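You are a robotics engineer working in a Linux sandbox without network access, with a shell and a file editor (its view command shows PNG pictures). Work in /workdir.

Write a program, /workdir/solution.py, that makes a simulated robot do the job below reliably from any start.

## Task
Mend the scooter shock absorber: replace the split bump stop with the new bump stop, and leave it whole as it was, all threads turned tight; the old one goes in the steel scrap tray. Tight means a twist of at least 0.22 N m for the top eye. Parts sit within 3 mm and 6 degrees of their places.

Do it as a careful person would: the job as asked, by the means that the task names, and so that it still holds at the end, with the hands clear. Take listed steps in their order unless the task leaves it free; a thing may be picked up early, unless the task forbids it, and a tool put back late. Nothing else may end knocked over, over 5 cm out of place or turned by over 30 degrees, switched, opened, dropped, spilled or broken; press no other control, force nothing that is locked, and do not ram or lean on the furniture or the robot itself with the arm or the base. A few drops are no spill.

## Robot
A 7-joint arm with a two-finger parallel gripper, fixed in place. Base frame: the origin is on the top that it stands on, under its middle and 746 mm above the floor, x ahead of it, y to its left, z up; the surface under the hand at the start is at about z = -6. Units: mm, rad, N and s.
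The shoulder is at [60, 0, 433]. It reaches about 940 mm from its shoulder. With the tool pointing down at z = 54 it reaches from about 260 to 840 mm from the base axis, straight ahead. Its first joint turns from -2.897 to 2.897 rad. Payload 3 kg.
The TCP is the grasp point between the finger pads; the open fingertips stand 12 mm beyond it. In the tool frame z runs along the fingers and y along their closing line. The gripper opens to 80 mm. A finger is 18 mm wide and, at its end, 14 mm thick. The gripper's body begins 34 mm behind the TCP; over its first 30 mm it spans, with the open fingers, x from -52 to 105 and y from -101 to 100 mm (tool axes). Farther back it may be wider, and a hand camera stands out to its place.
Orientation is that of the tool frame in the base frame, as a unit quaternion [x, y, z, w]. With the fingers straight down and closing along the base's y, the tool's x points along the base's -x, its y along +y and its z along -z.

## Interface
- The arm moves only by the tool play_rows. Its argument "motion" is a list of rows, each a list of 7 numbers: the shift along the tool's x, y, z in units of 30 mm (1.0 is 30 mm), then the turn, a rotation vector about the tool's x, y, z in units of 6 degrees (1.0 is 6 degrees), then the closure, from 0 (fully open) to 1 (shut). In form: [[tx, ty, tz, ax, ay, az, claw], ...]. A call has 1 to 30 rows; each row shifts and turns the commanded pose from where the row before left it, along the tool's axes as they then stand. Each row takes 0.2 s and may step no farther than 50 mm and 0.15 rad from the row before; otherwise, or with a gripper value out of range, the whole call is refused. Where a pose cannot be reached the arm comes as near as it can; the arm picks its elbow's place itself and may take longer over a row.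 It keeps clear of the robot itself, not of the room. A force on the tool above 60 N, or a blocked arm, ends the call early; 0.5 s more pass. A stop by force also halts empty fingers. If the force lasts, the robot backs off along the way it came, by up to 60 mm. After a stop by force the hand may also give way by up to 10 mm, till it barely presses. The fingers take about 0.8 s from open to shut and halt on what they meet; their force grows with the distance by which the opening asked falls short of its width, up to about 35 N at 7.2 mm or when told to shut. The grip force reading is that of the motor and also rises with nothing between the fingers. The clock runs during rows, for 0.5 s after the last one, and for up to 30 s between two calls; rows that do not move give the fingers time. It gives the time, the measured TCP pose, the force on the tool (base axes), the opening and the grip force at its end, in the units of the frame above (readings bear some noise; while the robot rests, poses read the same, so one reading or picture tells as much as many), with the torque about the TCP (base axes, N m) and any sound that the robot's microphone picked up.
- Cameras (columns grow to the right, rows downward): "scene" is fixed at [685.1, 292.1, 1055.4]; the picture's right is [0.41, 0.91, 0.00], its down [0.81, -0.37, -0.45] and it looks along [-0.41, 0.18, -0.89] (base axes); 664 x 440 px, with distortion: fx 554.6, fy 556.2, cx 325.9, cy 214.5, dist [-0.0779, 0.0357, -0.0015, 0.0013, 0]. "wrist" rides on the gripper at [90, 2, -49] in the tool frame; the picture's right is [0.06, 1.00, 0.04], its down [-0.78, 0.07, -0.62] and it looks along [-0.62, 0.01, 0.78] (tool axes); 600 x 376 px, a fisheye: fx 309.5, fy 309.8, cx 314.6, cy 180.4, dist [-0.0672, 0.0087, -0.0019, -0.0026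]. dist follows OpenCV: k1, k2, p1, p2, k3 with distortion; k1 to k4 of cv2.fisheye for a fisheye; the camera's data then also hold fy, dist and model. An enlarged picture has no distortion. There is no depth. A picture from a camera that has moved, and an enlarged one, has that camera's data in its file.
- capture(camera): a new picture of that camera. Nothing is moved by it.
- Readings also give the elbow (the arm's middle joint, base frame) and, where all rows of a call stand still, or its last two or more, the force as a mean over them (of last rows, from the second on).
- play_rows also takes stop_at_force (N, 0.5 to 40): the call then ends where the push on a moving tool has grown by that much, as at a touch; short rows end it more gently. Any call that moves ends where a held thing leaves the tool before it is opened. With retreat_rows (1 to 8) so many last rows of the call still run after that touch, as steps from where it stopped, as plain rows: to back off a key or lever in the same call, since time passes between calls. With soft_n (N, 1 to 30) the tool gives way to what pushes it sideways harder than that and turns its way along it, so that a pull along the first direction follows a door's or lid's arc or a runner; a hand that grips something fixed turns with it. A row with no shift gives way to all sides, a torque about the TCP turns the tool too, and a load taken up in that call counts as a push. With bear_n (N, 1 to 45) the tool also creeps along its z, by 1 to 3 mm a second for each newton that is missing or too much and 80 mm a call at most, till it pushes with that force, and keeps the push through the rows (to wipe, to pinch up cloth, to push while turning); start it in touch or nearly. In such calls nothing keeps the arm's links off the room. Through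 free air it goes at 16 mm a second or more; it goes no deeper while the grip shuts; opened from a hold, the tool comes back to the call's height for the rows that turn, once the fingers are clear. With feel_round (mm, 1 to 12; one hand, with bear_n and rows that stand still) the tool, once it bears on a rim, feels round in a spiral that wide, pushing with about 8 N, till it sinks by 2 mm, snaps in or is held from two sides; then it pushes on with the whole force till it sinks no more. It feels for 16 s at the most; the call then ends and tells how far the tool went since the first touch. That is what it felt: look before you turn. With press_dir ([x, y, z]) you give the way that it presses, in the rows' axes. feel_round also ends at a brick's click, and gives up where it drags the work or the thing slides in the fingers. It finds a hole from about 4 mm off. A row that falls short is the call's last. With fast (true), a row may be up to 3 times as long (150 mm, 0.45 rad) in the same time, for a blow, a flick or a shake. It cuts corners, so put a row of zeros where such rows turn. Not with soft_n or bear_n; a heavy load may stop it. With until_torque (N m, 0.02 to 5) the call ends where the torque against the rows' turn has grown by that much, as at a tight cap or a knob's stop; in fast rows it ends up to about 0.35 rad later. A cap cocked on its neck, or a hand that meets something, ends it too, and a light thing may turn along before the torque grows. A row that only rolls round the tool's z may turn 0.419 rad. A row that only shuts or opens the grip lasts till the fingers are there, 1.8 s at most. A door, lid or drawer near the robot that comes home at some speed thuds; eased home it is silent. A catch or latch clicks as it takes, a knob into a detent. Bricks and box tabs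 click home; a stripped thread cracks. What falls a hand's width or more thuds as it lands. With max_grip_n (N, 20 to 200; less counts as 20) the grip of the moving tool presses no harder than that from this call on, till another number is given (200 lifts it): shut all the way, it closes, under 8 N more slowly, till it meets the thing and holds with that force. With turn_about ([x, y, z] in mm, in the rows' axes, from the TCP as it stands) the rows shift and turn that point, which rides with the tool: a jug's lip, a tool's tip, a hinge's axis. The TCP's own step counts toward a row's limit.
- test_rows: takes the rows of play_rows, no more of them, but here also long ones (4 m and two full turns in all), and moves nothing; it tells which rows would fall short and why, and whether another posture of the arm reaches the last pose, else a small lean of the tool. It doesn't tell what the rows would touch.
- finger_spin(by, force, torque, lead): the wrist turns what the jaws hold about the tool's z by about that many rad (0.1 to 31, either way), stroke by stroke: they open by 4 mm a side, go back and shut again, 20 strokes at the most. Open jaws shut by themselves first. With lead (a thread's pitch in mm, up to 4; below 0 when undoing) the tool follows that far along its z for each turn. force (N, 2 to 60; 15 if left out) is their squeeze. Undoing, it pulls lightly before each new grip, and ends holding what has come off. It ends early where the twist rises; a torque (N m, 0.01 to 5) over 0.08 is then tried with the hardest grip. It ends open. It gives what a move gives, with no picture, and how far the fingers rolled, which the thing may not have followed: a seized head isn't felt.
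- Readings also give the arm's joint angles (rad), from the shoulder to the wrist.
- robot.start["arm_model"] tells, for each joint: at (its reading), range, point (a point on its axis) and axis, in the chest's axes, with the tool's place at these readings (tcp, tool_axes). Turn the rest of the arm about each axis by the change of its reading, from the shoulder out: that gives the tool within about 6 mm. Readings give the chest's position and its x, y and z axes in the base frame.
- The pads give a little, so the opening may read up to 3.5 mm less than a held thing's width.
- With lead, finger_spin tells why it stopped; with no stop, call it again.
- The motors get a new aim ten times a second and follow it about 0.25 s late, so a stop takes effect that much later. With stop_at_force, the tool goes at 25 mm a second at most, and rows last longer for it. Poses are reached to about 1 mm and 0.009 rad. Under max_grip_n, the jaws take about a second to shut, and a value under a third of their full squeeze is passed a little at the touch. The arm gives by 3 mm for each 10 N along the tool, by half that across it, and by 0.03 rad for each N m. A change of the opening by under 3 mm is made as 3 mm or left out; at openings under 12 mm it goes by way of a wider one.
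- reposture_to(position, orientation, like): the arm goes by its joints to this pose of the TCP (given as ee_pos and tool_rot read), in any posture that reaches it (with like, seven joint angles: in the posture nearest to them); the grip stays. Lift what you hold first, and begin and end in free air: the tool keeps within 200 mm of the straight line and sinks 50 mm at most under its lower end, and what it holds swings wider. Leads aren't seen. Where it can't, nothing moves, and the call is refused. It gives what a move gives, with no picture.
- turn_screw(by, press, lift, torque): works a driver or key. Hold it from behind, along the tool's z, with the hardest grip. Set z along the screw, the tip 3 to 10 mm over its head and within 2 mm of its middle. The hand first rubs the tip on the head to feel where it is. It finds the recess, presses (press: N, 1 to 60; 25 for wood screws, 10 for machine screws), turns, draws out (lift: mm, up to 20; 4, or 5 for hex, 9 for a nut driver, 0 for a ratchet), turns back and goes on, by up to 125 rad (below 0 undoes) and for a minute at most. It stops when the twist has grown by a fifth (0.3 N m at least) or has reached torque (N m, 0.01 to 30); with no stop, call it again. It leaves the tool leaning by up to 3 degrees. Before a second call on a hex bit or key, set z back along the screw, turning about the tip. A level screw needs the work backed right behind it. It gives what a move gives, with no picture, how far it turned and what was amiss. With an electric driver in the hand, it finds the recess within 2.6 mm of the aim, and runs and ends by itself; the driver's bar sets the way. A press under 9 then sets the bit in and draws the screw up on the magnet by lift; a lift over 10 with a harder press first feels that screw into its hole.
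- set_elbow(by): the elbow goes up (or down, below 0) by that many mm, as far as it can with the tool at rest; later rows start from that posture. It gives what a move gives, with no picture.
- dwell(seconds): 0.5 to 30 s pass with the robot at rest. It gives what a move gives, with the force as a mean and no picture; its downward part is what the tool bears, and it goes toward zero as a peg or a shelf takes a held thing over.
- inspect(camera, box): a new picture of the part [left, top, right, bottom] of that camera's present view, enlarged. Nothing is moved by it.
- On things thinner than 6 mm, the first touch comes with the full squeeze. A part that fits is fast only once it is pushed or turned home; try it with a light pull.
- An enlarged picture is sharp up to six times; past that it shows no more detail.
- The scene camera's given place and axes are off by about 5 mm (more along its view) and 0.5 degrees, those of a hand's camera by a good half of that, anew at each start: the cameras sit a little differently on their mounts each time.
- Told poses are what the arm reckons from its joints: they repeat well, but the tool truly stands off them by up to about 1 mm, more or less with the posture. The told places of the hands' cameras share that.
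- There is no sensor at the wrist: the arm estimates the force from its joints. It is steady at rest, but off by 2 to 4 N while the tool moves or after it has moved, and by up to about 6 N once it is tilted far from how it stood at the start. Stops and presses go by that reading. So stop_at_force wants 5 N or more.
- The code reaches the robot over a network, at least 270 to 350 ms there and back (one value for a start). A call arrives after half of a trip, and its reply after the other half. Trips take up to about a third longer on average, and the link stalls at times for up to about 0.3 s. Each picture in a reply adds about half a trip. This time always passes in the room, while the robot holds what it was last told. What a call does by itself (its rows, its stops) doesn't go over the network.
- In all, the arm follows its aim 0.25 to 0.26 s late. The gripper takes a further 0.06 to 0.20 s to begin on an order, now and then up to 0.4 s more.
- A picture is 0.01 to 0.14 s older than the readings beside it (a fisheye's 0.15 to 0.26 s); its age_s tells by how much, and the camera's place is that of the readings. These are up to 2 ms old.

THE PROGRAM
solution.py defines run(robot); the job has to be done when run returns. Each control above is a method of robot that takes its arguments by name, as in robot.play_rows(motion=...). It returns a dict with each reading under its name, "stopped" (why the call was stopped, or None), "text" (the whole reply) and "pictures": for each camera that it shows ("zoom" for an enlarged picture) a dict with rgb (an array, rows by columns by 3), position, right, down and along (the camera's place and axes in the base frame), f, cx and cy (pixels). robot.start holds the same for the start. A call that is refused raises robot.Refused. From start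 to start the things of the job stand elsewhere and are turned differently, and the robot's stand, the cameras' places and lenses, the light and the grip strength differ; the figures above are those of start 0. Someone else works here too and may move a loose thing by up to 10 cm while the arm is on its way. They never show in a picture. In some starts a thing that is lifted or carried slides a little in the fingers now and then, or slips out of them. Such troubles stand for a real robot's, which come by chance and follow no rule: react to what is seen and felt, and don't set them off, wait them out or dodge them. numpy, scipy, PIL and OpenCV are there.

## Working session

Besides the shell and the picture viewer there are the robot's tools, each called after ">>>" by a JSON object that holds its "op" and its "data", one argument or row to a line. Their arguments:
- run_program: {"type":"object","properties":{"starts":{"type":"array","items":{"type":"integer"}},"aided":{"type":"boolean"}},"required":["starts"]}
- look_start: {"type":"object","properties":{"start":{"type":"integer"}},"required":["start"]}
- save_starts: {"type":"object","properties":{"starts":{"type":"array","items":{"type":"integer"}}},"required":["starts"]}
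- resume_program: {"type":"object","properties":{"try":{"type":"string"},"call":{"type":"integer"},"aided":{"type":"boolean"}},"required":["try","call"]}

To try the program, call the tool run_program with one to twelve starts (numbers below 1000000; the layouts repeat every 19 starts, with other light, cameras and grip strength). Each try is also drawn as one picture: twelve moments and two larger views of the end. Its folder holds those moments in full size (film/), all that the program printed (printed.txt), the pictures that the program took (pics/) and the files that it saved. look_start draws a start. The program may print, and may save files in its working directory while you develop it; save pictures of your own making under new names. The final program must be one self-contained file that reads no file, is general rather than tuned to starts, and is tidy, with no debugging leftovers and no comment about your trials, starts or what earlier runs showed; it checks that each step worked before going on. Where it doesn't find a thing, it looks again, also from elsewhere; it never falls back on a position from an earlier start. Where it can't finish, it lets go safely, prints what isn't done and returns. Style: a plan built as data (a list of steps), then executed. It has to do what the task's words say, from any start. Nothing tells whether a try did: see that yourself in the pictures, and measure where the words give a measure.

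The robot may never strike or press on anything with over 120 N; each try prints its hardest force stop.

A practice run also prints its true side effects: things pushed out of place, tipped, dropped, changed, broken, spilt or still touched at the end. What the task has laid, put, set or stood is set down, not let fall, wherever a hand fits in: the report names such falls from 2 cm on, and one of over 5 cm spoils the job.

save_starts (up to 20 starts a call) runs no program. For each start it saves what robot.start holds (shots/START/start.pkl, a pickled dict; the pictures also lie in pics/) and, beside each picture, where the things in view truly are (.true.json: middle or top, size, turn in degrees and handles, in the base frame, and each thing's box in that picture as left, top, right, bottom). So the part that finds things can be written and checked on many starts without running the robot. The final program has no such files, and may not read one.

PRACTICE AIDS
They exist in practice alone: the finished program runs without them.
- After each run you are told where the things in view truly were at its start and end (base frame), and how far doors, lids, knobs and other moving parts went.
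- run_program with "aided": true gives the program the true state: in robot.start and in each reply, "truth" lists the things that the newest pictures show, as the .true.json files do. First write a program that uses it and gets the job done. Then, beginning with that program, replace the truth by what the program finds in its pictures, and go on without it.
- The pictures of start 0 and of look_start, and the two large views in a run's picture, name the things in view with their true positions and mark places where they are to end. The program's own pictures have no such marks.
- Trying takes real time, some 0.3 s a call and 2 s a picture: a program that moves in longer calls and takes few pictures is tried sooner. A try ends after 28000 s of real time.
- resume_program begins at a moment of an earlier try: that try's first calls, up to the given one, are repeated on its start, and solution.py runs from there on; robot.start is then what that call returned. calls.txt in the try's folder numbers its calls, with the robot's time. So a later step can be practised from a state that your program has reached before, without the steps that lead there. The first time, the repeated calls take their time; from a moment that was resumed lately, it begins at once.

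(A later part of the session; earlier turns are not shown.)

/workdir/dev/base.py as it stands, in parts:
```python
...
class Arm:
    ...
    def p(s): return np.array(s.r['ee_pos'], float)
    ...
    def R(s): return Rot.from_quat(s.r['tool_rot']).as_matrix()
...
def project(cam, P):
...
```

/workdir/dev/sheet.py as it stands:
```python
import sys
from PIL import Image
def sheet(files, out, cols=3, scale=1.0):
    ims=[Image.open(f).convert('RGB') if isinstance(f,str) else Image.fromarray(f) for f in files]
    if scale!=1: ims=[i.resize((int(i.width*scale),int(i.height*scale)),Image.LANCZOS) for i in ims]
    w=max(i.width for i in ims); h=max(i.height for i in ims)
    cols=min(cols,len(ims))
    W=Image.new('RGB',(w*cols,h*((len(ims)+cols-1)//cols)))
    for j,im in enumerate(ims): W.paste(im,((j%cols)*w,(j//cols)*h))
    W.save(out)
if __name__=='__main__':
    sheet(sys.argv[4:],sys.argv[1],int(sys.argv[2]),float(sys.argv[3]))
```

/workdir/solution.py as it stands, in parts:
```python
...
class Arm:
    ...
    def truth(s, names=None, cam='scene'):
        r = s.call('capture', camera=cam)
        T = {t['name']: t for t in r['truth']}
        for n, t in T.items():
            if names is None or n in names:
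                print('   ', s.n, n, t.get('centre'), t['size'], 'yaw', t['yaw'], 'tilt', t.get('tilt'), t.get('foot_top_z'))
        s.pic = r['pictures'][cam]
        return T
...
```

View /workdir/dev/a.png

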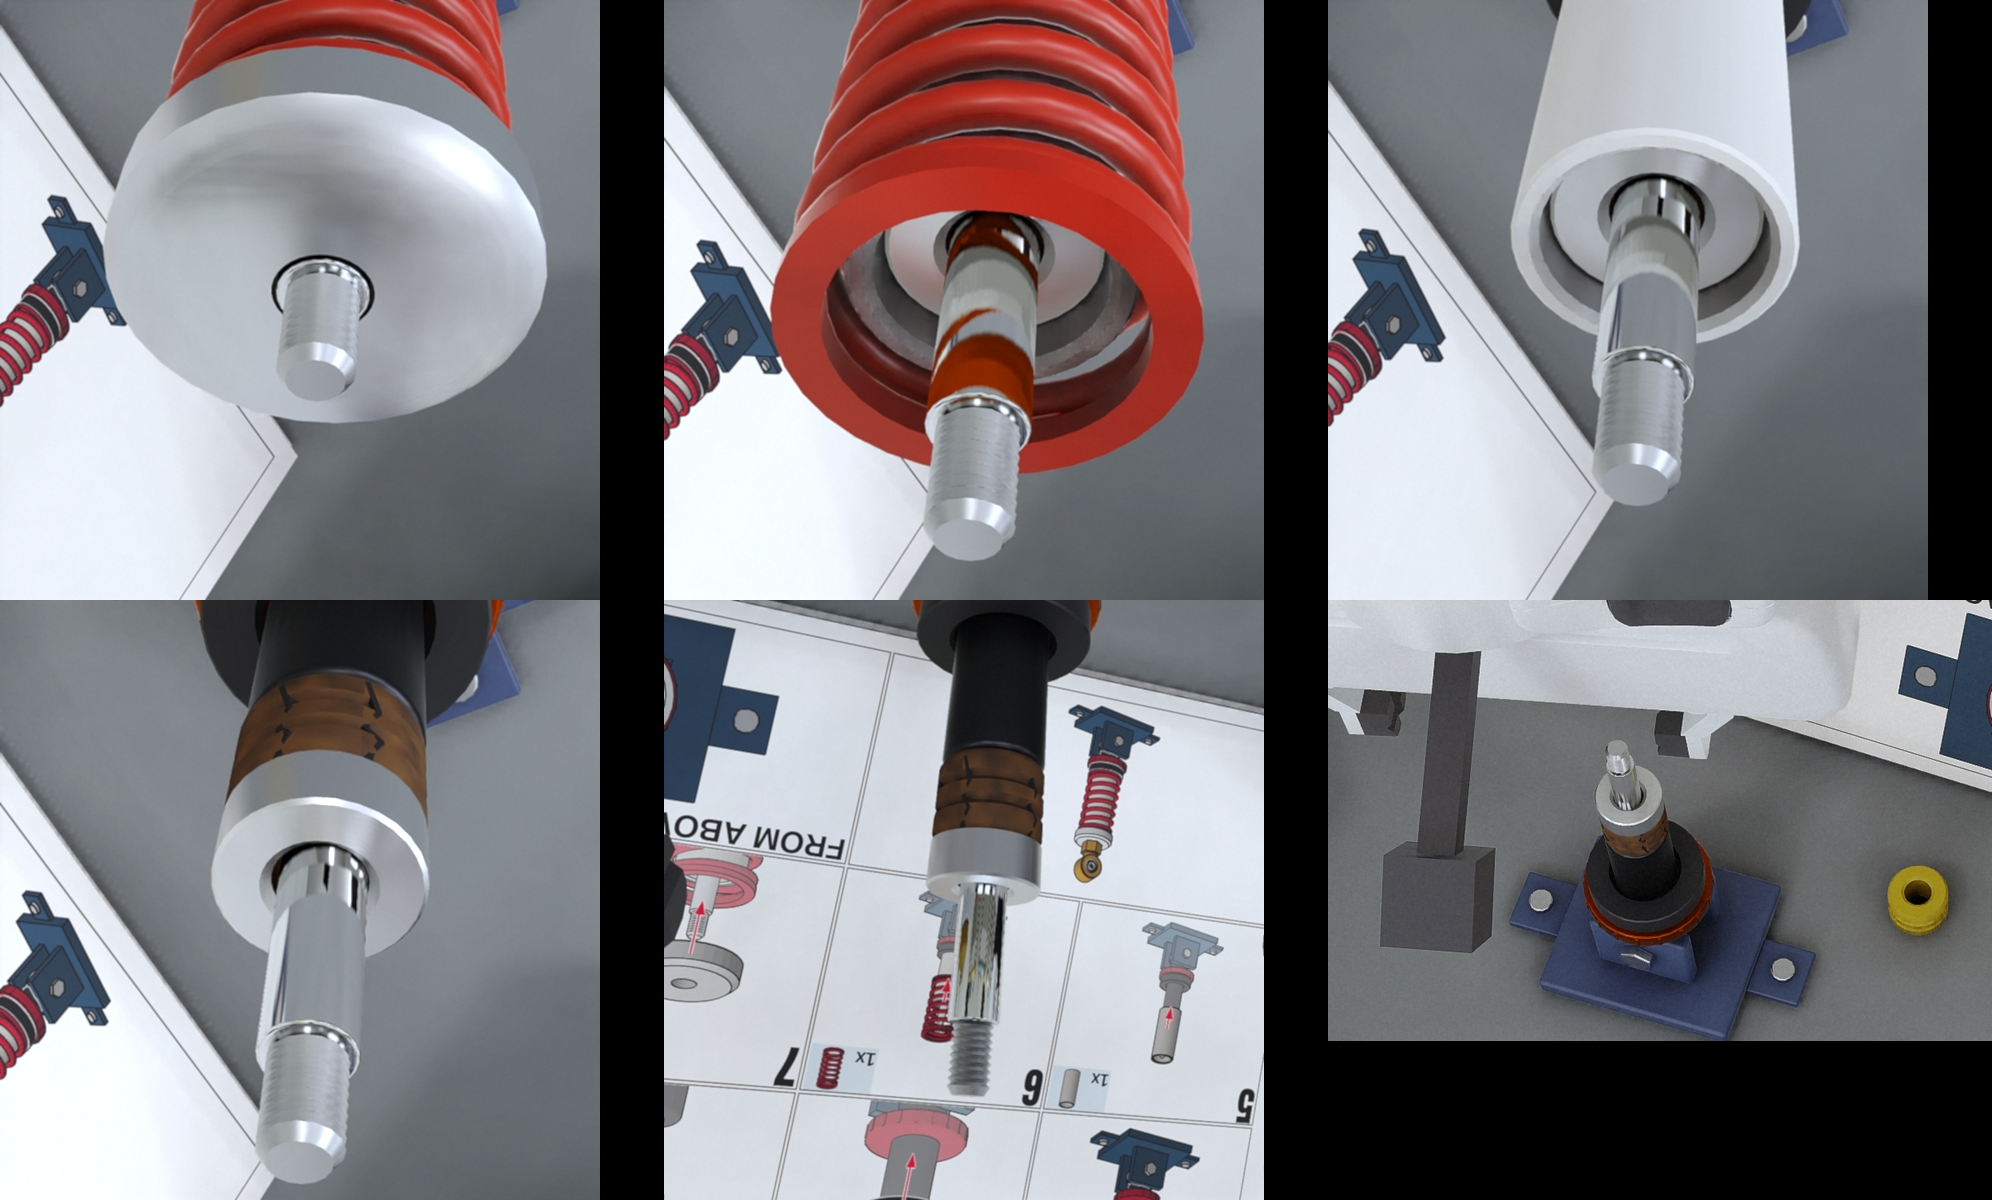

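```bash
cd /workdir && rm dev/a.png; python3 - <<'EOF'
import pickle, json, numpy as np, glob, cv2, sys
sys.path.insert(0,'dev')
from base import *
from sheet import sheet
for i in (0,19,38,1,20,13,32):
    d=pickle.load(open(f'shots/{i}/start.pkl','rb'))
    T={}
    for c in ('wrist','scene'):
        for t in json.load(open(f'shots/{i}/pics/000_{c}.true.json'))['things']: T[t['name']]=t
    s=''
    for n in ('top eye','new bump stop','scrap'):
        t=T[n]; s+=f" {[int(x) for x in t.get('centre',t.get('top'))]} {[int(x) for x in t['size']]} y{t['yaw']:.0f} t{t.get('tilt')}"
    print(i,d['ee_pos'],d['pictures']['scene']['position'],s)
for i in range(0,39,4):
    d=pickle.load(open(f'shots/{i}/start.pkl','rb')); R=Rot.from_quat(d['tool_rot']).as_matrix(); w=d['pictures']['wrist']; sc=d['pictures']['scene']
    print(i,np.round(R.T@(w['position']-d['ee_pos']),1),np.round(R.T@w['along'],2),np.round(R.T@w['right'],2),w['f'],w['cx'],w['cy'],w.get('model'),w['rgb'].shape,sc['f'],sc.get('model'))
ims=[]
for f in sorted(glob.glob('runs/006_start8/c*.pkl')):
    r=pickle.load(open(f,'rb'))
    if 'zoom' in r['pictures']:
        c=r['pictures']['zoom']; im=c['rgb'].copy()
        ax=0 if len(ims)<2 else 1
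        for a in range(-120,121,20):
            for z in range(-280,21,20):
                v=np.zeros(3); v[ax]=a; v[2]=z
                u=project(c,r['p']+r['R']@v)[0]
                cv2.circle(im,(int(round(u[0])),int(round(u[1]))),3 if (a%100==0 and z%100==0) else 1,(255,0,0) if a>=0 else (0,0,255),-1)
        ims.append(im)
sheet(ims,'dev/a.png',2,1.2)
EOF
```

```text
0 [422.7, 132.2, 420.0] [ 685.1  292.1 1055.4]  [219, 372, 181] [31, 25, 48] y49 t0 [250, 476, 3] [25, 24, 19] y123 t0 [381, 664, -3] [121, 87] y31 tNone
19 [368.0, 316.0, 464.1] [1106.9  453.8  654.4]  [219, 372, 181] [31, 25, 48] y49 t0 [250, 476, 3] [25, 24, 19] y123 t0 [381, 664, -3] [121, 87] y31 tNone
38 [188.5, 425.1, 393.4] [1290.8  792.3  917.4]  [219, 372, 181] [31, 25, 48] y49 t0 [250, 476, 3] [25, 24, 19] y123 t0 [381, 664, -3] [121, 87] y31 tNone
1 [407.1, 249.6, 443.1] [1185.1  747.7 1072.2]  [259, 435, 188] [31, 25, 48] y79 t0 [359, 384, 8] [25, 24, 19] y151 t0 [382, 715, 2] [117, 94] y38 tNone
20 [36.5, 428.2, 397.4] [1264.3  599.5 1024.5]  [259, 435, 188] [31, 25, 48] y79 t0 [359, 384, 8] [25, 24, 19] y151 t0 [382, 715, 2] [117, 94] y38 tNone
13 [-46.0, 371.8, 449.9] [ 617.3  308.7 1036.4]  [320, 455, 165] [28, 22, 44] y170 t0 [223, 361, 2] [23, 22, 17] y-1 t0 [438, 600, -2] [122, 92] y-104 tNone
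32 [152.2, 411.7, 463.2] [873.2 652.5 817.4]  [320, 455, 165] [28, 22, 44] y170 t0 [223, 361, 2] [23, 22, 17] y-1 t0 [438, 600, -2] [122, 92] y-104 tNone
0 [ 90.8   3.5 -50.8] [-0.62  0.01  0.78] [0.06 1.   0.04] 309.5 314.6 180.4 fisheye (376, 600, 3) 554.6 radial
4 [ 92.6  -3.  -50.8] [-0.6   0.02  0.8 ] [0.05 1.   0.01] 306.5 306.1 194.0 fisheye (376, 600, 3) 458.6 radial
8 [ 93.7  -2.1 -53. ] [-0.59 -0.06  0.81] [-0.11  0.99 -0.  ] 319.2 301.8 187.5 fisheye (376, 600, 3) 520.2 radial
12 [ 95.9   5.6 -55.3] [-0.5  -0.04  0.87] [0.06 0.99 0.08] 296.5 318.0 191.1 fisheye (376, 600, 3) 518.4 radial
16 [ 88.9   6.5 -54.5] [-0.59 -0.01  0.81] [0.02 1.   0.02] 301.1 295.2 190.1 fisheye (376, 600, 3) 569.8 radial
20 [ 92.2   2.9 -50.7] [-0.57 -0.05  0.82] [-0.09  1.   -0.  ] 315.3 316.8 177.5 fisheye (376, 600, 3) 543.7 radial
24 [ 92.5   2.7 -55.2] [-0.54 -0.04  0.84] [0.03 1.   0.07] 302.6 301.1 193.1 fisheye (376, 600, 3) 476.8 radial
28 [ 94.9   1.6 -55.5] [-0.54  0.01  0.84] [-0.01  1.   -0.02] 296.9 315.4 195.5 fisheye (376, 600, 3) 560.2 radial
32 [ 90.5   2.6 -52.7] [-0.54  0.03  0.84] [0.1  0.99 0.02] 304.8 282.0 187.7 fisheye (376, 600, 3) 449.4 radial
36 [ 87.8  -3.7 -53.5] [-0.52  0.02  0.85] [0.07 1.   0.02] 307.4 290.8 193.3 fisheye (376, 600, 3) 453.7 radial
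```

View /workdir/dev/a.png

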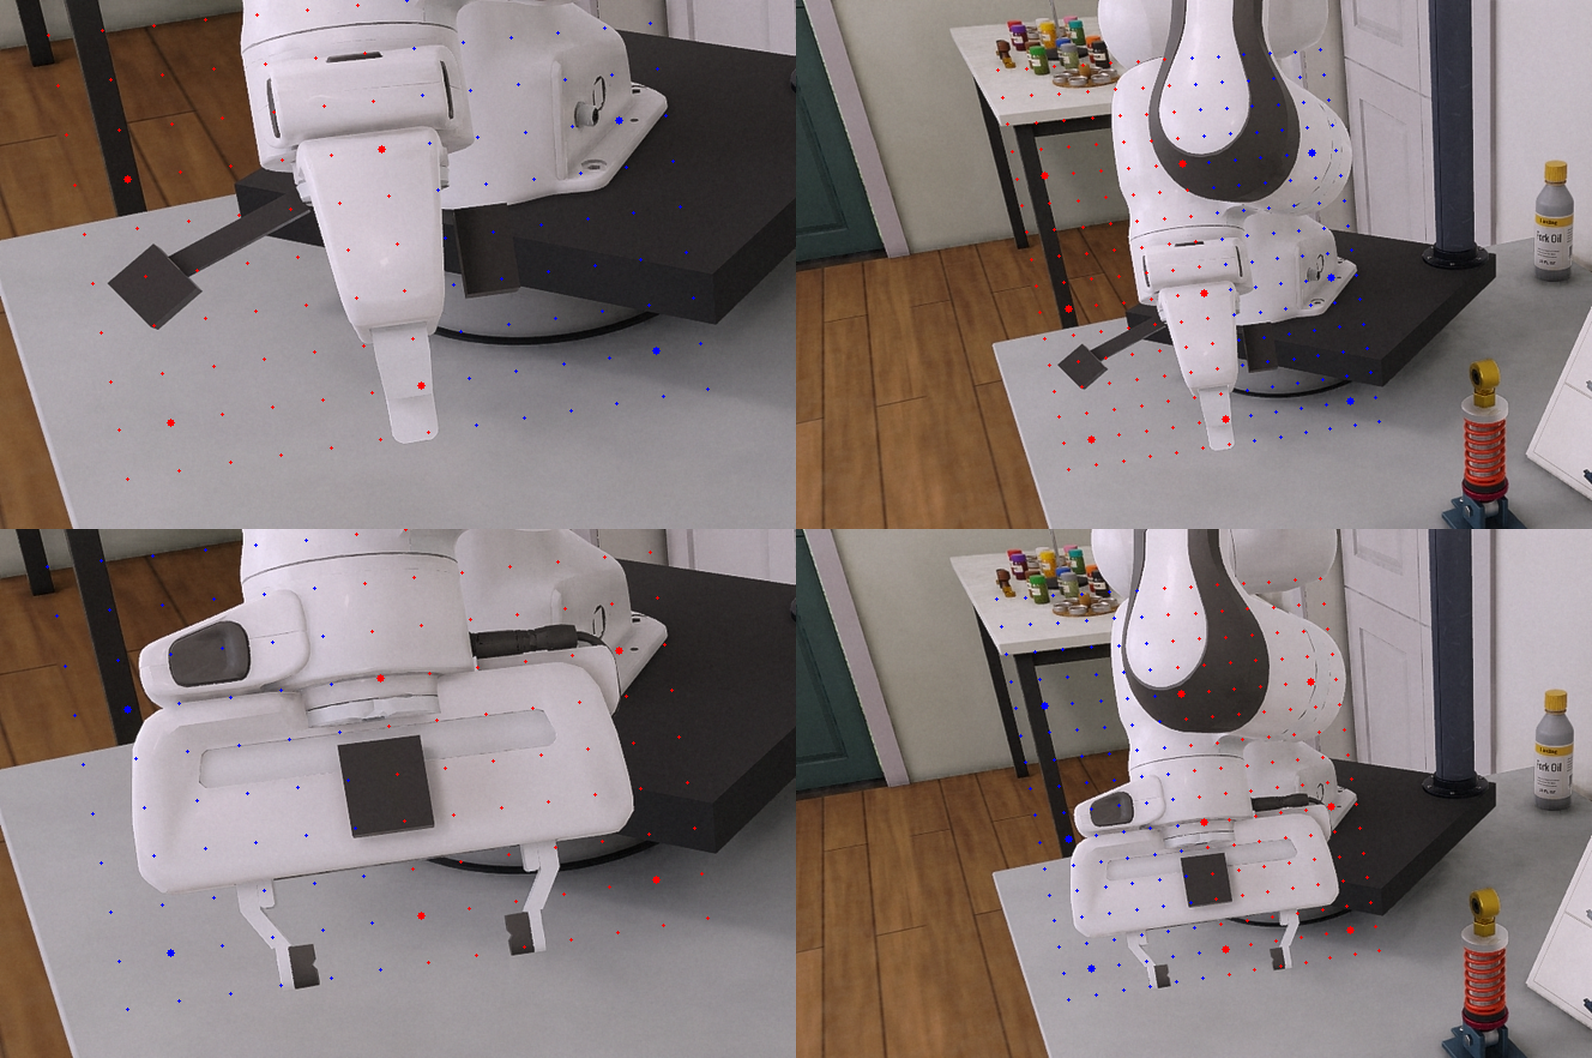

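```bash
cd /workdir
cat > dev/shots.py <<'EOF'
import pickle, json
def load(i):
    d=pickle.load(open(f'/workdir/shots/{i}/start.pkl','rb'))
    T={}
    import glob
    for j in range(i%19,200,19):
      for c in ('wrist','scene'):
        try:
            for t in json.load(open(f'/workdir/shots/{j}/pics/000_{c}.true.json'))['things']: T[t['name']]=t
        except FileNotFoundError: pass
    return d,T
EOF
python3 - <<'EOF'
import numpy as np, cv2, sys
sys.path.insert(0,'dev')
from base import *
from sheet import sheet
from shots import load
ims=[]
for i in range(19,39):
    d,T=load(i); c=d['pictures']['scene']
    xs=np.arange(-400,1100,4.); ys=np.arange(1100,-400,-4.)
    X,Y=np.meshgrid(xs,ys); P=np.stack([X,Y,0*X-5],-1).reshape(-1,3)
    u=project(c,P).reshape(*X.shape,2).astype(np.float32)
    im=cv2.remap(c['rgb'],u[...,0],u[...,1],cv2.INTER_LINEAR)
    f=lambda p:(int((p[0]+400)/4),int((1100-p[1])/4))
    for r in (300,720): cv2.circle(im,f((60,0)),r//4,(0,255,0),1)
    if 'leaflet' in T:
        t=T['leaflet']; a=np.radians(t['yaw']); ex=np.array([np.cos(a),np.sin(a)]); ey=np.array([-ex[1],ex[0]])
        pts=[f(np.array(t['centre'][:2])+ex*t['size'][0]/2*sx+ey*t['size'][1]/2*sy) for sx,sy in((1,1),(1,-1),(-1,-1),(-1,1))]
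        cv2.polylines(im,[np.array(pts)],True,(255,0,255),1)
        e=np.array(T['top eye']['centre'][:2])-t['centre'][:2]; n=np.array(T['new bump stop']['centre'][:2])-t['centre'][:2]
        print(i%19,t['yaw'],t['size'],'abs',round(e@ex),round(-e@ey-t['size'][1]/2),'stop',round(n@ex),round(-n@ey-t['size'][1]/2),'baseyaw',T['spring seat']['yaw'])
    cv2.putText(im,str(i),(5,20),0,0.6,(255,255,0),2)
    ims.append(im)
sheet(ims,'dev/a.png',5,1)
EOF
```

```text
0 47.0 [439.0, 201.0, 277.0] abs -21 109 stop 76 61 baseyaw 49.0
1 53.0 [407.0, 187.0, 257.0] abs 71 135 stop 90 245 baseyaw 40.0
2 42.0 [410.0, 188.0, 259.0] abs 30 93 stop 200 54 baseyaw 41.0
4 26.0 [430.0, 197.0, 272.0] abs 81 178 stop 176 102 baseyaw 40.0
7 41.0 [404.0, 185.0, 255.0] abs -107 147 stop 187 188 baseyaw 43.0
8 59.0 [411.0, 188.0, 260.0] abs -126 117 stop 39 209 baseyaw 50.0
9 49.0 [454.0, 208.0, 287.0] abs -16 130 stop 89 32 baseyaw 50.0
10 39.0 [429.0, 197.0, 271.0] abs 56 206 stop 78 104 baseyaw 51.0
11 52.0 [430.0, 197.0, 271.0] abs -136 173 stop 89 183 baseyaw 42.0
17 59.0 [401.0, 184.0, 253.0] abs -69 102 stop 87 221 baseyaw 40.0
0 47.0 [439.0, 201.0, 277.0] abs -21 109 stop 76 61 baseyaw 49.0
```

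View /workdir/dev/a.png

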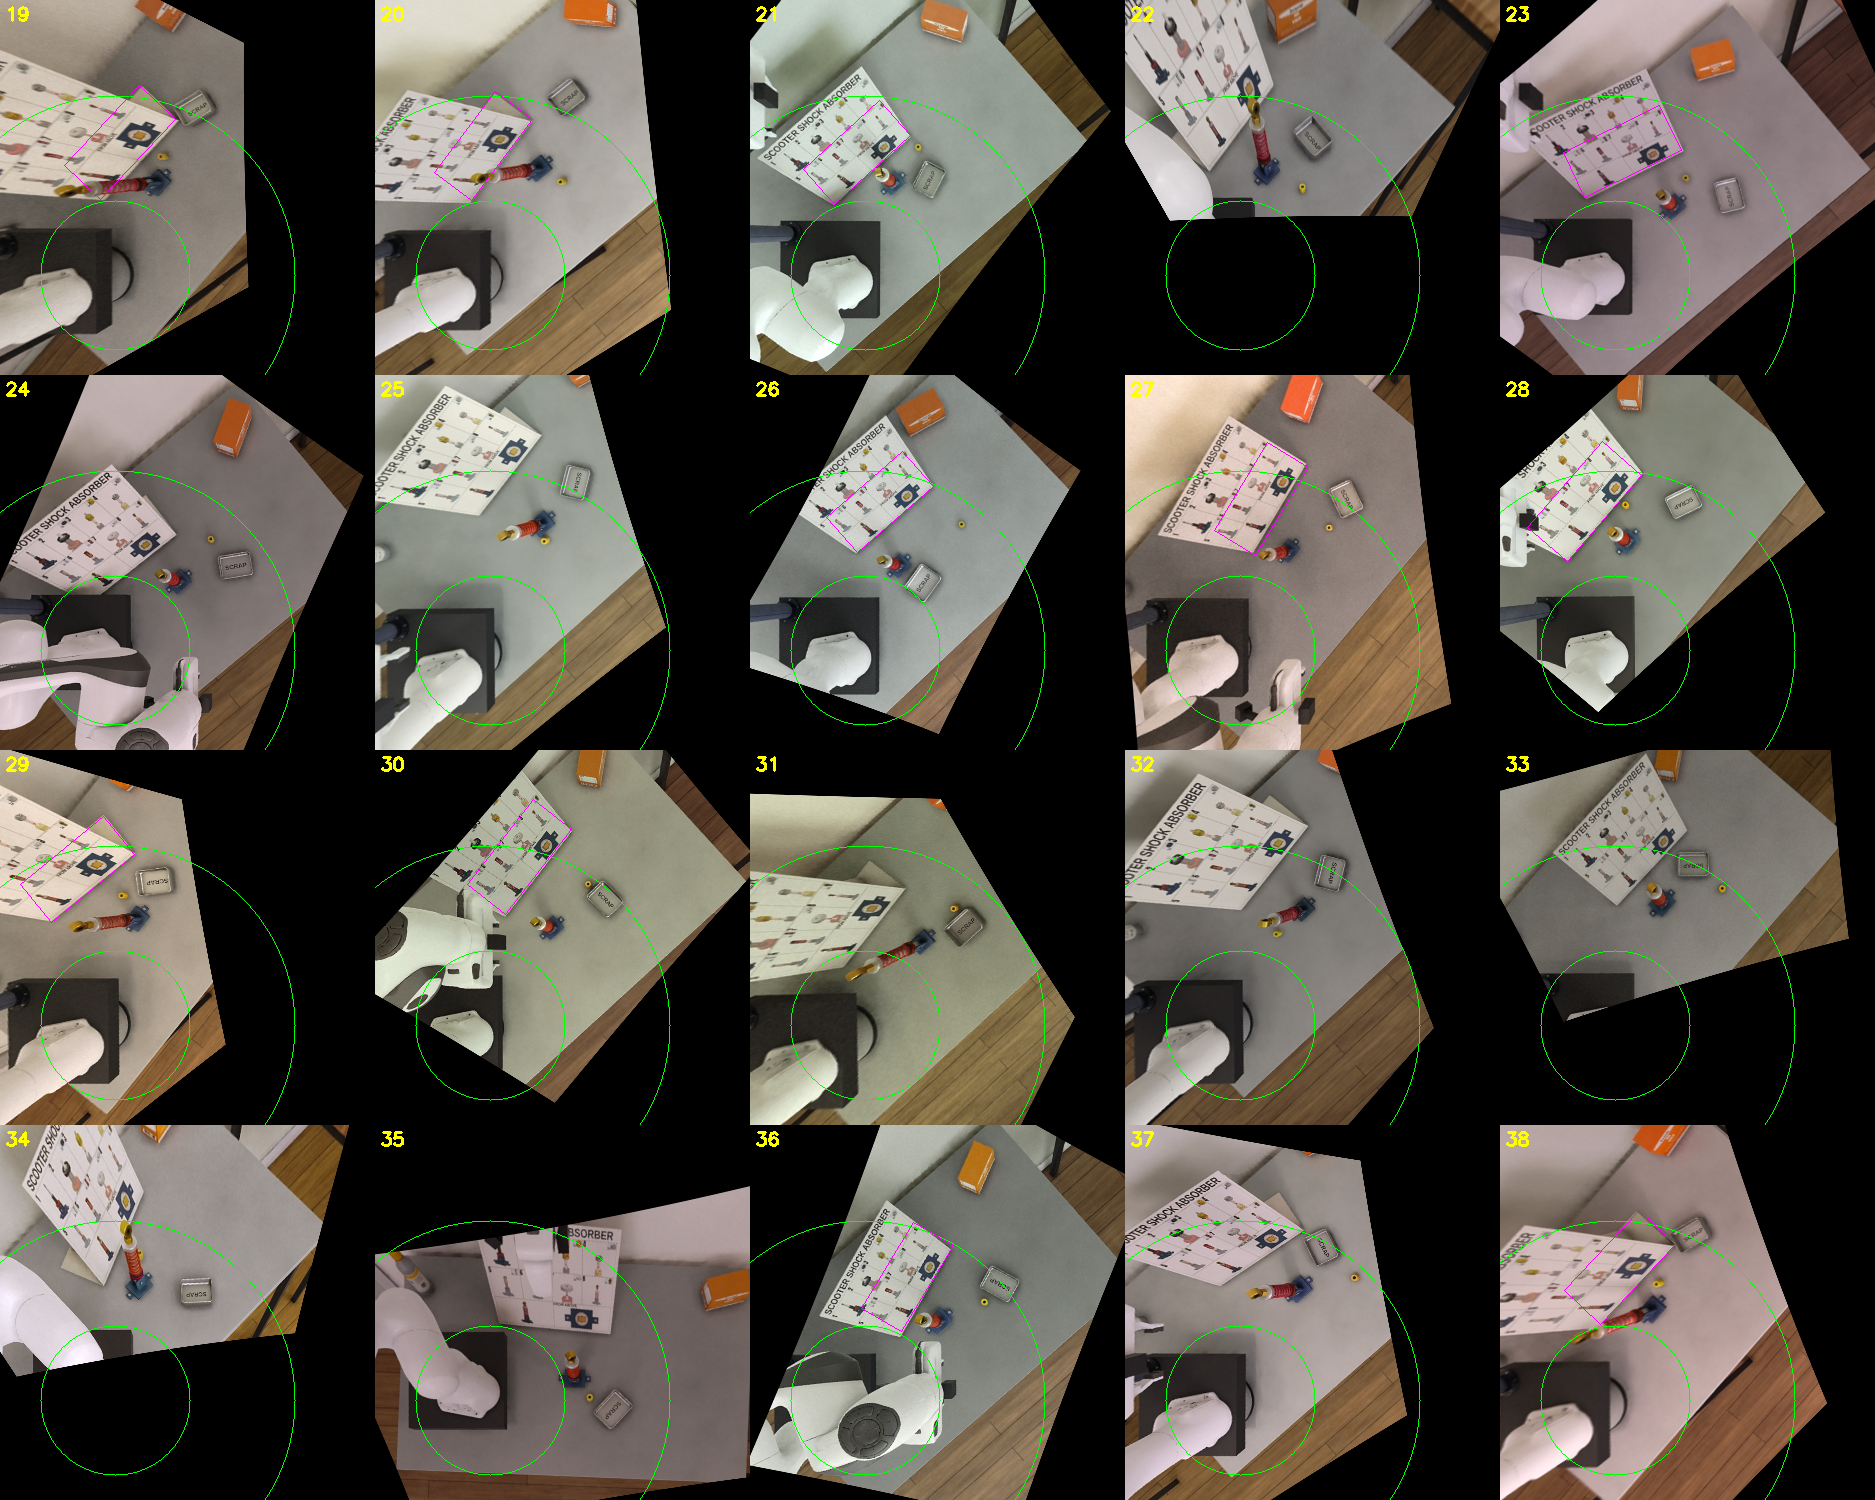

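```bash
cd /workdir && mkdir -p src && cat > src/arm.py <<'EOF'
import numpy as np
import cv2
from scipy import ndimage
from scipy.spatial.transform import Rotation

UP = np.array([0.0, 0.0, 1.0])
FINGERTIP = 12.0
PALM = 37.4
FULL_OPENING = 80.0
TRAVEL_Z = 320.0


class Failed(Exception):
    """A step could not be done."""


class Slipped(Exception):
    """The held part has left the fingers."""


def unit(v):
    return v / (np.linalg.norm(v, axis=-1, keepdims=True) + 1e-12)


def turn(rotvec):
    return Rotation.from_rotvec(rotvec).as_matrix()


def rotvec(matrix):
    return Rotation.from_matrix(matrix).as_rotvec()


def wrap(angle, middle=0.0, period=2 * np.pi):
    return (angle - middle + period / 2) % period - period / 2 + middle


def heading(angle):
    return np.stack([np.cos(angle), np.sin(angle), np.zeros_like(angle)], axis=-1)


def at_height(point, z):
    return np.array([point[0], point[1], z], float)


def hand_rot(yaw, lean=0.0):
    """Fingers down with the camera on the side `yaw`; a lean lifts the camera over them."""
    return turn(UP * yaw) @ np.diag([1.0, -1.0, -1.0]) @ turn([0.0, lean, 0.0])


def hand_yaw(rot):
    return np.arctan2(rot[0, 1], -rot[1, 1])


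class Arm:
    """Moves the hand to poses in the base frame and keeps track of the commanded pose."""

    MID_TWIST = 0.785

    def __init__(self, robot):
        self.robot = robot
        self.reading = robot.start
        self.aim_pos, self.aim_rot = self.pos, self.rot
        self.opening = FULL_OPENING
        self.holding = False
        model = robot.start["arm_model"]
        chest = np.array(robot.start["chest position"])
        self.joints_at = np.array(model["at"])
        self.limits = np.array(model["range"])
        self.points = np.array(model["point"]) + chest
        self.axes = unit(np.array(model["axis"]))
        self.tcp_at = np.array(model["tcp"]) + chest
        self.rot_at = np.array(model["tool_axes"]).T
        self.shoulder = self.points[0]

    @property
    def pos(self):
        return np.array(self.reading["ee_pos"], float)

    @property
    def rot(self):
        return Rotation.from_quat(self.reading["tool_rot"]).as_matrix()

    @property
    def force(self):
        return np.array(self.reading["contact_force"], float)

    @property
    def width(self):
        return self.reading["width"]

    def rest_yaw(self, point):
        """The yaw at which the camera is on the robot's side of the hand."""
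        return np.arctan2(point[1] - self.shoulder[1], point[0] - self.shoulder[0]) + np.pi

    def twist(self, point, rot):
        """How far the wrist is turned from its rest, within the range of the last joint."""
        return wrap(hand_yaw(rot) - self.rest_yaw(point), self.MID_TWIST)

    def radius(self, point):
        return np.linalg.norm((point - self.shoulder)[..., :2], axis=-1)

    def chain(self, joints):
        """Joint points, joint axes and the tool's pose at these joint angles."""
        rot, shift, points, axes = np.eye(3), np.zeros(3), [], []
        steps = turn(self.axes * (joints - self.joints_at)[:, None])
        for point, axis, step in zip(self.points, self.axes, steps):
            points.append(rot @ point + shift)
            axes.append(rot @ axis)
            rot = rot @ step
            shift = points[-1] - rot @ point
        return np.array(points), np.array(axes), rot @ self.tcp_at + shift, rot @ self.rot_at

    def posture(self, pos, rot):
        """Joint angles that reach a pose with the elbow up, or None."""
        joints = np.array([self.rest_yaw(pos) - np.pi, 0.3, 0.0, 2.1, 0.0, 0.8, -self.twist(pos, rot)])
        ease = np.array([1.0, 1.0, 0.1, 1.0, 1.0, 1.0, 1.0])
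        for _ in range(40):
            points, axes, tcp, tool = self.chain(joints)
            error = np.r_[(pos - tcp) / 300.0, rotvec(rot @ tool.T)]
            if np.abs(error).max() < 0.003:
                return joints
            jac = np.vstack([np.cross(axes, tcp - points).T / 300.0, axes.T]) * ease
            step = ease * (jac.T @ np.linalg.solve(jac @ jac.T + 0.003 * np.eye(6), error))
            joints = joints + step * min(1.0, 0.5 / np.abs(step).max())
            joints = np.clip(joints, self.limits[:, 0] + 0.08, self.limits[:, 1] - 0.08)
            joints[3] = max(joints[3], 0.75)
        return None

    def play(self, steps, **options):
        """Plays steps of (shift, turn) in tool axes; returns why they were stopped, or None."""
        claw = 1.0 - self.opening / FULL_OPENING
        for first in range(0, len(steps), 30):
            batch = steps[first:first + 30]
            rows = [[*map(float, shift / 30.0), *map(float, spin / np.radians(6.0)), float(claw)]
                    for shift, spin in batch]
            self.reading = self.robot.play_rows(motion=rows, **options)
            path = [(self.aim_pos, self.aim_rot)]
            for shift, spin in batch:
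                pos, rot = path[-1]
                path += [(pos + rot @ shift * part, rot @ turn(spin * part)) for part in np.linspace(0.05, 1, 20)]
            stopped = self.reading["stopped"]
            if "measured one" in self.reading["text"]:
                self.aim_pos, self.aim_rot = self.pos, self.rot
            elif stopped:
                pos, rot = self.pos, self.rot
                self.aim_pos, self.aim_rot = min(path, key=lambda pose: np.hypot(
                    np.linalg.norm(pose[0] - pos), 100 * np.linalg.norm(pose[1] - rot)))
            else:
                self.aim_pos, self.aim_rot = path[-1]
            if self.holding and self.width < 6.0:
                self.holding = False
                raise Slipped()
            if stopped:
                return stopped
        return None

    def move(self, *poses, speed=40.0, spin=0.14, rest=1, **options):
        """Goes through (position, rotation) poses; long level moves swing round the shoulder."""
        steps, still = [], (np.zeros(3), np.zeros(3))
        pos0, rot0 = self.aim_pos, self.aim_rot
        for pos1, rot1 in poses:
            swing = self.rest_yaw(pos1) - self.rest_yaw(pos0)
            yaw = self.twist(pos1, rot1) - self.twist(pos0, rot0) + swing
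            tilt = rotvec(rot0.T @ turn(-UP * yaw) @ rot1)
            if np.linalg.norm((pos1 - pos0)[:2]) < 250.0:
                swing = 0.0
            start, end = pos0 - self.shoulder, turn(-UP * swing) @ (pos1 - self.shoulder)
            length = np.hypot(np.linalg.norm(end - start), swing * max(self.radius(pos0), self.radius(pos1)))
            count = int(np.ceil(max(length / speed, (abs(yaw) + np.linalg.norm(tilt)) / spin, 1)))
            pos, rot = pos0, rot0
            for part in np.arange(1, count + 1) / count:
                next_pos = self.shoulder + turn(UP * swing * part) @ (start + (end - start) * part)
                next_rot = turn(UP * yaw * part) @ rot0 @ turn(tilt * part)
                steps.append((rot.T @ (next_pos - pos), rotvec(rot.T @ next_rot)))
                pos, rot = next_pos, next_rot
            steps += [still] * rest
            pos0, rot0 = pos1, rot1
        return self.play(steps, **options)

    def shift(self, by, **options):
        return self.move((self.aim_pos + by, self.aim_rot), **options)

    def roll(self, angle, sink=0.0, spin=0.4, **options):
        """Turns about the fingers' axis, clockwise as seen from the wrist."""
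        count = max(1, int(np.ceil(abs(angle) / spin)))
        return self.play([(UP * sink / count, UP * angle / count)] * count, **options)

    def jaws(self, opening, rows=1, **options):
        self.opening = float(np.clip(opening, 0.0, FULL_OPENING))
        self.holding = False
        self.play([(np.zeros(3), np.zeros(3))] * rows, **options)
EOF
cat > dev/logger.py <<'EOF'


import pickle as _pickle


class Logged:
    """dev only: wraps the robot, logs calls and keeps pictures with the poses."""
    SKIP = ('time', 'ee_pos', 'tool_rot', 'contact_force', 'ft_torque', 'width', 'grip_force', 'joint angles',
            'elbow', 'chest', 'joints allow', 'taken', 'mean force', 'stops so far')

    def __init__(self, robot):
        self._r = robot; self.start = robot.start; self.Refused = robot.Refused
        self.n = 0; self.last = robot.start; self.log = open('log.txt', 'w')
        self.truth = {t['name']: t for t in robot.start.get('truth', [])}

    def note(self, *a):
        print('   #', *a, file=self.log, flush=True)

    def __getattr__(self, name):
        def call(**kw):
            r = getattr(self._r, name)(**kw)
            self.n += 1
            extra = ' | '.join(l for l in r['text'].split('\n') if not l.startswith(self.SKIP))
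            extra = extra.replace("the force on the tool changed by as much as was asked; the commanded pose now lies on the row's line, as far along as the tool got", 'touch')
            ks = ' '.join(f'{k}={v}' if k != 'motion' else f'[{len(v)}]' for k, v in kw.items())
            if 'ee_pos' in r:
                self.last = r
                R = Rotation.from_quat(r['tool_rot']).as_matrix()
                print(f"{self.n} {'' if name == 'play_rows' else name}{ks} t={r['time']:.0f} p={r['ee_pos']} y={np.degrees(hand_yaw(R)):.1f} tl={np.degrees(np.arccos(min(1,-R[2,2]))):.1f} F={r['contact_force']} Tz={r['ft_torque'][2]} w={r['width']} g={r['grip_force']:.0f} {extra}".replace(', ', ','), file=self.log, flush=True)
            elif name not in ('capture', 'inspect'):
                print(self.n, name, ks, extra, file=self.log, flush=True)
            if r.get('pictures'):
                self.truth.update({t['name']: t for t in r.get('truth', [])})
                for cam, pic in r['pictures'].items():
                    pic = dict(pic, rgb=cv2.imencode('.png', pic['rgb'])[1])
                    print(self.n, 'pic', kw.get('camera'), cam, file=self.log, flush=True)
                    _pickle.dump(dict(pic=pic, camera=kw.get('camera'), kind=cam, truth=r.get('truth'), pos=self.last['ee_pos'], quat=self.last['tool_rot'], width=self.last['width'], q=self.last['joint angles']), open(f'c{self.n:03d}.pkl', 'wb'))
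            return r
        return call
EOF
cat > dev/proto.py <<'EOF'


H = dict(eye=48, plate=12, spring=79, sleeve=71, ring=10.4, old=18.7, new=18.7)
FOOT = dict(eye=163.3, plate=151.3, spring=72.3, sleeve=72.3, ring=127.9, old=109.2, new=109.2)
D = dict(eye=21, plate=49, spring=46, sleeve=33, ring=24, old=24, new=24)
NAME = dict(eye='top eye', plate='top plate', spring='coil spring', sleeve='dust sleeve', ring='steel stop ring', old='split bump stop', new='new bump stop')


def run(robot):
    robot = Logged(robot)
    arm = Arm(robot)
    T = robot.truth
    w0 = robot.start['pictures']['wrist']
    camp = arm.rot.T @ (w0['position'] - arm.pos); camR = arm.rot.T @ np.column_stack([w0['right'], w0['down'], w0['along']])

    def zoom(P, size, tag=''):
        v = (arm.rot @ camR).T @ (P - arm.pos - arm.rot @ camp)
        r = np.hypot(v[0], v[1]); t = np.arctan2(r, v[2]); t *= 1 + w0['dist'][0] * t * t
        u = np.array([w0['cx'], w0['cy']]) + w0['f'] * t * v[:2] / r
        half = float(np.clip(w0['f'] * size / np.linalg.norm(v), 50, 180))
        u = np.clip(u, half, [600 - half, 376 - half])
        robot.inspect(camera='wrist', box=[int(u[0] - half), int(u[1] - half), int(u[0] + half), int(u[1] + half)])
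        robot.note('zoom', tag)

    def tell(k):
        t = T.get(NAME[k])
        if t: robot.note(k, t['centre'], 'yaw', t['yaw'], 'tilt', t['tilt'], t['foot_top_z'], 'inhand', np.round(arm.rot.T @ (np.array(t['centre']) - arm.pos), 1))

    axis = at_height(T['top eye']['centre'], 0)
    ry = arm.rest_yaw(axis)
    arm.move((at_height(arm.pos, 420), arm.rot))
    for d in (0.15, -0.55):
        p = arm.shoulder + heading(ry + np.pi + d) * 500
        arm.move((at_height(p, 400), hand_rot(ry + d, 0.5)))
        robot.capture(camera='wrist')
    robot.capture(camera='scene')
    table = T['new bump stop']['foot_top_z'][0]
    s = (T['top plate']['foot_top_z'][1] - table) / 163.3
    robot.note('table', table, 's', s)
    for tw in (-1.5, 0.0, 1.55, 3.1):
        if tw == -1.5: arm.move((at_height(axis, 330), hand_rot(ry + tw)))
        arm.move((at_height(axis, 255), hand_rot(ry + tw)), rest=2)
        zoom(at_height(axis, 130), 85, 'survey')
    tip = table + 179.3 * s
    tray = np.array(T['scrap']['top'])
    ta = np.radians(T['spring seat']['yaw']); front = heading(ta - np.pi / 2)
    taken = [(axis, 165), (tray, 175), (np.array(T['new bump stop']['centre']), 130)]
    spots = {}
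    for k in ('ring', 'plate', 'sleeve', 'spring', 'eye'):
        best = None
        for x in range(0, 800, 10):
            for y in range(-400, 800, 10):
                p = np.array([x, y, 0.])
                if not 340 < arm.radius(p) < 720 or p @ front > 250 or (p - axis) @ front < -40: continue
                if any(np.linalg.norm((p - c)[:2]) < r for c, r in taken): continue
                c = np.linalg.norm(p - axis)
                if best is None or c < best[0]: best = (c, p)
        spots[k] = best[1]; taken.append((best[1], 105))
    robot.note(spots)
    parked = {}

    def best_yaw(p, ignore=None, opening=60):
        pts = np.array([[0, y, -53, 17] for y in range(-85, 86, 17)] + [[-38, 0, -60, 24], [97, 0, -59, 24], [60, 0, -75, 10], [0, opening / 2 + 12, -10, 18], [0, -opening / 2 - 12, -10, 18], [0, 0, -130, 50]], float)
        out = []
        for tw in np.arange(-1.5, 3.1, 0.1):
            R = hand_rot(arm.rest_yaw(p) + tw); P = p + pts[:, :3] @ R.T
            c = 40
            for q, r, top in [(axis, 35, tip)] + [(q, D[k] / 2 + 3, table + H[k] * s) for k, q in parked.items() if k != ignore]:
                c = min(c, (np.maximum(np.linalg.norm((P - q)[:, :2], axis=1) - r, P[:, 2] - top) - pts[:, 3]).min())
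            if ignore != 'tray':
                L = (P - np.array(T['scrap']['top'])) @ turn(UP * np.radians(T['scrap']['yaw']))
                c = min(c, (np.max(np.abs(L) - [65, 50, 22], axis=1) - pts[:, 3]).min())
            if 'leaflet' in T:
                t = T['leaflet']; L = (P - np.array(t['centre'])) @ turn(UP * np.radians(t['yaw']))
                c = min(c, (np.maximum(-L[:, 1] * 0.81 + L[:, 2] * 0.587, np.abs(L[:, 0]) - t['size'][0] / 2) - pts[:, 3]).min())
            out.append((c - 2 * abs(tw - 0.3), R))
        c, R = max(out, key=lambda o: o[0]); robot.note('clear', round(c))
        return R

    work = hand_rot(ry)
    grip_h = dict(eye=32.5 * s, plate=14, spring=tip + 2 - PALM - table - 72.3 * s + 2, sleeve=tip + 2 - PALM - table - 72.3 * s, ring=max(13.5, tip + 2 - PALM - table - 127.9 * s), new=18.7 * s + 2)
    force = dict(eye=200, plate=200, spring=200, sleeve=20, ring=200, old=20, new=20)

    def close(k):
        arm.jaws(0, max_grip_n=force[k]); arm.holding = True

    def park(k):
        h = grip_h[k]; top = tip + 12 + h
        arm.move((at_height(arm.aim_pos, top), arm.aim_rot), speed=12)
        zoom(arm.pos - UP * (h - H[k] * s / 2), max(35, H[k] * 0.65), 'lifted ' + k); tell(k)
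        p = at_height(spots[k], table + h); R = best_yaw(p, opening=D[k] + 20)
        arm.move((at_height(p, top), R), (p + UP * 12, R), speed=30)
        arm.move((p - UP * 5, R), speed=2, stop_at_force=5)
        arm.jaws(D[k] * s + 20)
        parked[k] = p
        zoom(at_height(p, table + H[k] * s / 2), max(35, H[k] * 0.65), 'parked ' + k); tell(k)
        arm.move((at_height(p, tip + 50), R))

    def take(k):
        arm.opening = min(80, D[k] * s + 24)
        arm.move((at_height(axis, tip + 50), work), (at_height(axis, tip + 20), work), rest=2)
        zoom(at_height(axis, tip - 30), 40, 'stack ' + k); tell(k)
        arm.move((at_height(axis, table + FOOT[k] * s + grip_h[k]), work), speed=5, stop_at_force=8)
        close(k)

    def fetch(k):
        c = np.array(T[NAME[k]]['centre']); h = grip_h[k]
        arm.opening = min(80, D[k] * s + 22)
        for i in range(3):
            p = at_height(c, table + h); R = best_yaw(p, k, arm.opening)
            if k == 'eye': R = hand_rot(wrap(np.radians(T['top eye']['yaw']), arm.rest_yaw(p) + 0.785, np.pi))
            arm.move((at_height(arm.aim_pos, tip + 50), arm.aim_rot), (at_height(p, tip + 50), R), rest=2)
            robot.capture(camera='wrist'); tell(k)
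            if np.linalg.norm(c - T[NAME[k]]['centre']) > 3:
                robot.note('MOVED', k); c = np.array(T[NAME[k]]['centre']); continue
            arm.move((at_height(p, table + H[k] * s + 50), R), rest=2)
            zoom(c, max(35, H[k] * 0.65), 'hover ' + k); tell(k)
            if np.linalg.norm(c - T[NAME[k]]['centre']) < 3: break
            robot.note('MOVED', k); c = np.array(T[NAME[k]]['centre'])
        arm.move((p, R), speed=5, stop_at_force=8)
        close(k); parked.pop(k, None)
        zoom(c, max(35, H[k] * 0.65), 'gripped ' + k); tell(k)
        top = tip + 10 + h
        arm.move((at_height(p, top + 10), R), (at_height(axis, top + 10), work), (at_height(axis, top), work), speed=30, rest=2)
        zoom(arm.pos - UP * (h - H[k] * s / 2 + 5), max(35, H[k] * 0.7), 'over rod ' + k); tell(k)

    def fit(k):
        fetch(k)
        off = at_height(axis - np.array(T[NAME[k]]['centre']), 0)
        if np.linalg.norm(off) > 1.1: arm.shift(off)
        z = table + FOOT[k] * s + grip_h[k]
        goal = max(z - 4, tip + 1.5 - PALM)
        arm.move((at_height(arm.aim_pos, goal), work), speed=3, stop_at_force=7)
        robot.note('gap', k, round(arm.pos[2] - z, 1))
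        if arm.pos[2] - max(z, goal) > (8 if k == 'eye' else 3):
            robot.note('STUCK')
            arm.play([(np.zeros(3), np.zeros(3))] * 3, bear_n=8, feel_round=4)
            arm.aim_pos = arm.pos
            arm.move((at_height(arm.aim_pos, goal), work), speed=3, stop_at_force=7)
        if k != 'eye':
            arm.jaws(D[k] * s + 20)
            arm.move((at_height(axis, tip + 20), work), rest=2)
        zoom(at_height(axis, tip - 30), 40, 'fitted ' + k); tell(k)

    try:
        ez = T['top eye']['foot_top_z'][0] + grip_h['eye']
        tw = wrap(np.radians(T['top eye']['yaw']) - ry, 0.3, np.pi)
        arm.opening = 50
        arm.move((at_height(axis, 255), hand_rot(ry + tw)))
        arm.move((at_height(axis, ez), hand_rot(ry + tw)), speed=5, stop_at_force=8)
        total = 0
        for i in range(16):
            close('eye')
            a = 2.35 - arm.twist(axis, arm.aim_rot)
            arm.roll(-a, -a / (2 * np.pi) * 1.3 * s); total += a
            z0 = arm.pos[2]
            arm.shift(UP * 3.5, rest=2)
            if arm.pos[2] - z0 > 2: break
            arm.shift(-UP * 3.5)
            arm.jaws(50)
            arm.roll(np.pi)
        robot.note('turns', total / 2 / np.pi)
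        park('eye')
        for k in ('plate', 'spring', 'sleeve', 'ring'):
            take(k); park(k)
        lean = hand_rot(ry, 0.72)
        arm.opening = 50
        p = at_height(axis, table + (109.2 + 14) * s)
        arm.move((at_height(axis, tip + 50), work), (at_height(axis, tip + 20), work), rest=2)
        zoom(at_height(axis, tip - 30), 40, 'stack old'); tell('old')
        arm.move((at_height(axis, tip + 20), lean), rest=2)
        zoom(at_height(axis, tip - 30), 40, 'lean old')
        arm.move((p, lean), speed=5, stop_at_force=8)
        close('old')
        zoom(p, 35, 'gripped old'); tell('old')
        arm.move((at_height(axis, tip + 40), lean), speed=5, stop_at_force=12)
        arm.move((at_height(axis, tip + 50), work))
        zoom(arm.pos, 35, 'lifted old'); tell('old')
        for i in range(3):
            tray = np.array(T['scrap']['top'])
            p = tray + UP * 20
            if arm.radius(p) > 740: p = p + heading(arm.rest_yaw(p)) * 15
            R = best_yaw(p, 'tray')
            if arm.radius(p) > 700: R = hand_rot(arm.rest_yaw(p) + 3.0, 0.3)
            arm.move((at_height(p, tip + 50), R), rest=2, speed=30)
            robot.capture(camera='wrist'); robot.note('over tray')
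            if np.linalg.norm(tray - T['scrap']['top']) < 3: break
            robot.note('MOVED tray')
        arm.move((p + UP * 15, R), speed=30)
        arm.move((p - UP * 12, R), speed=2, stop_at_force=5)
        arm.jaws(38)
        arm.move((p + UP * 90, R), rest=2)
        robot.capture(camera='wrist'); tell('old')
        for k in ('new', 'ring', 'sleeve', 'spring', 'plate', 'eye'):
            fit(k)
        arm.shift(-UP * 1.0)
        total = 0
        for i in range(16):
            a = arm.twist(axis, arm.aim_rot) + 0.8
            st = arm.roll(a, a / (2 * np.pi) * 1.3 * s, spin=0.2, until_torque=0.35)
            total += a - (arm.twist(axis, arm.aim_rot) + 0.8)
            if st or i % 3 == 0: zoom(arm.pos - UP * 15, 40, 'screw'); tell('eye'); robot.note('turns', total / 2 / np.pi)
            if st: break
            arm.jaws(50); arm.roll(-np.pi); close('eye')
        for i in range(4):
            arm.roll(0.02); arm.jaws(0, 3)
        zoom(arm.pos - UP * 15, 40, 'screw'); tell('eye')
        arm.jaws(50)
        arm.move((at_height(axis, 260), arm.aim_rot), rest=2)
        zoom(at_height(axis, 130), 85, 'end')
        for k in NAME: tell(k)
        print('done')
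    except Slipped:
        robot.note('SLIPPED'); print('slipped')
        robot.capture(camera='wrist')
        robot.dwell(seconds=3)
        robot.capture(camera='scene')
        for k in NAME: tell(k)
EOF
cat src/arm.py dev/logger.py dev/proto.py > solution.py
```

```text
(no output)
```

>>> {"op": "run_program", "data": {
  "starts": [0],
  "aided": true
}}

```text
start 0: the program ran to its end; ended at 506 s after 250 calls; force stops 1, the hardest at 60 N; side effects: none; picture: runs/008_start0/film.png
truly, at the start (base frame, mm): spring seat middle [219.0, 372.0, 61.0], turned 49.0 degrees; new bump stop middle [250.0, 476.0, 3.0], turned 123.0 degrees; dust sleeve middle [219.0, 372.0, 101.0], turned 49.0 degrees; coil spring middle [219.0, 372.0, 106.0], turned 49.0 degrees; top plate middle [219.0, 372.0, 151.0], turned 49.0 degrees; top eye middle [219.0, 372.0, 181.0], turned 49.0 degrees; scrap top [381.0, 664.0, -3.0], turned 31.0 degrees
truly, at the end (base frame, mm): spring seat middle [219.0, 372.0, 61.0], turned 58.0 degrees; coil spring middle [221.0, 371.0, 106.0], turned 51.0 degrees; top plate middle [219.0, 372.0, 151.0], turned 49.0 degrees; top eye middle [219.0, 372.0, 185.0], turned 166.0 degrees; split bump stop middle [378.0, 660.0, 7.0], turned -142.0 degrees; scrap top [382.0, 665.0, -3.0], turned 31.0 degrees; leaflet middle [80.0, 530.0, 132.0], turned 47.0 degrees; steel scrap tray middle [382.0, 665.0, 6.0], turned 31.0 degrees
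done
```

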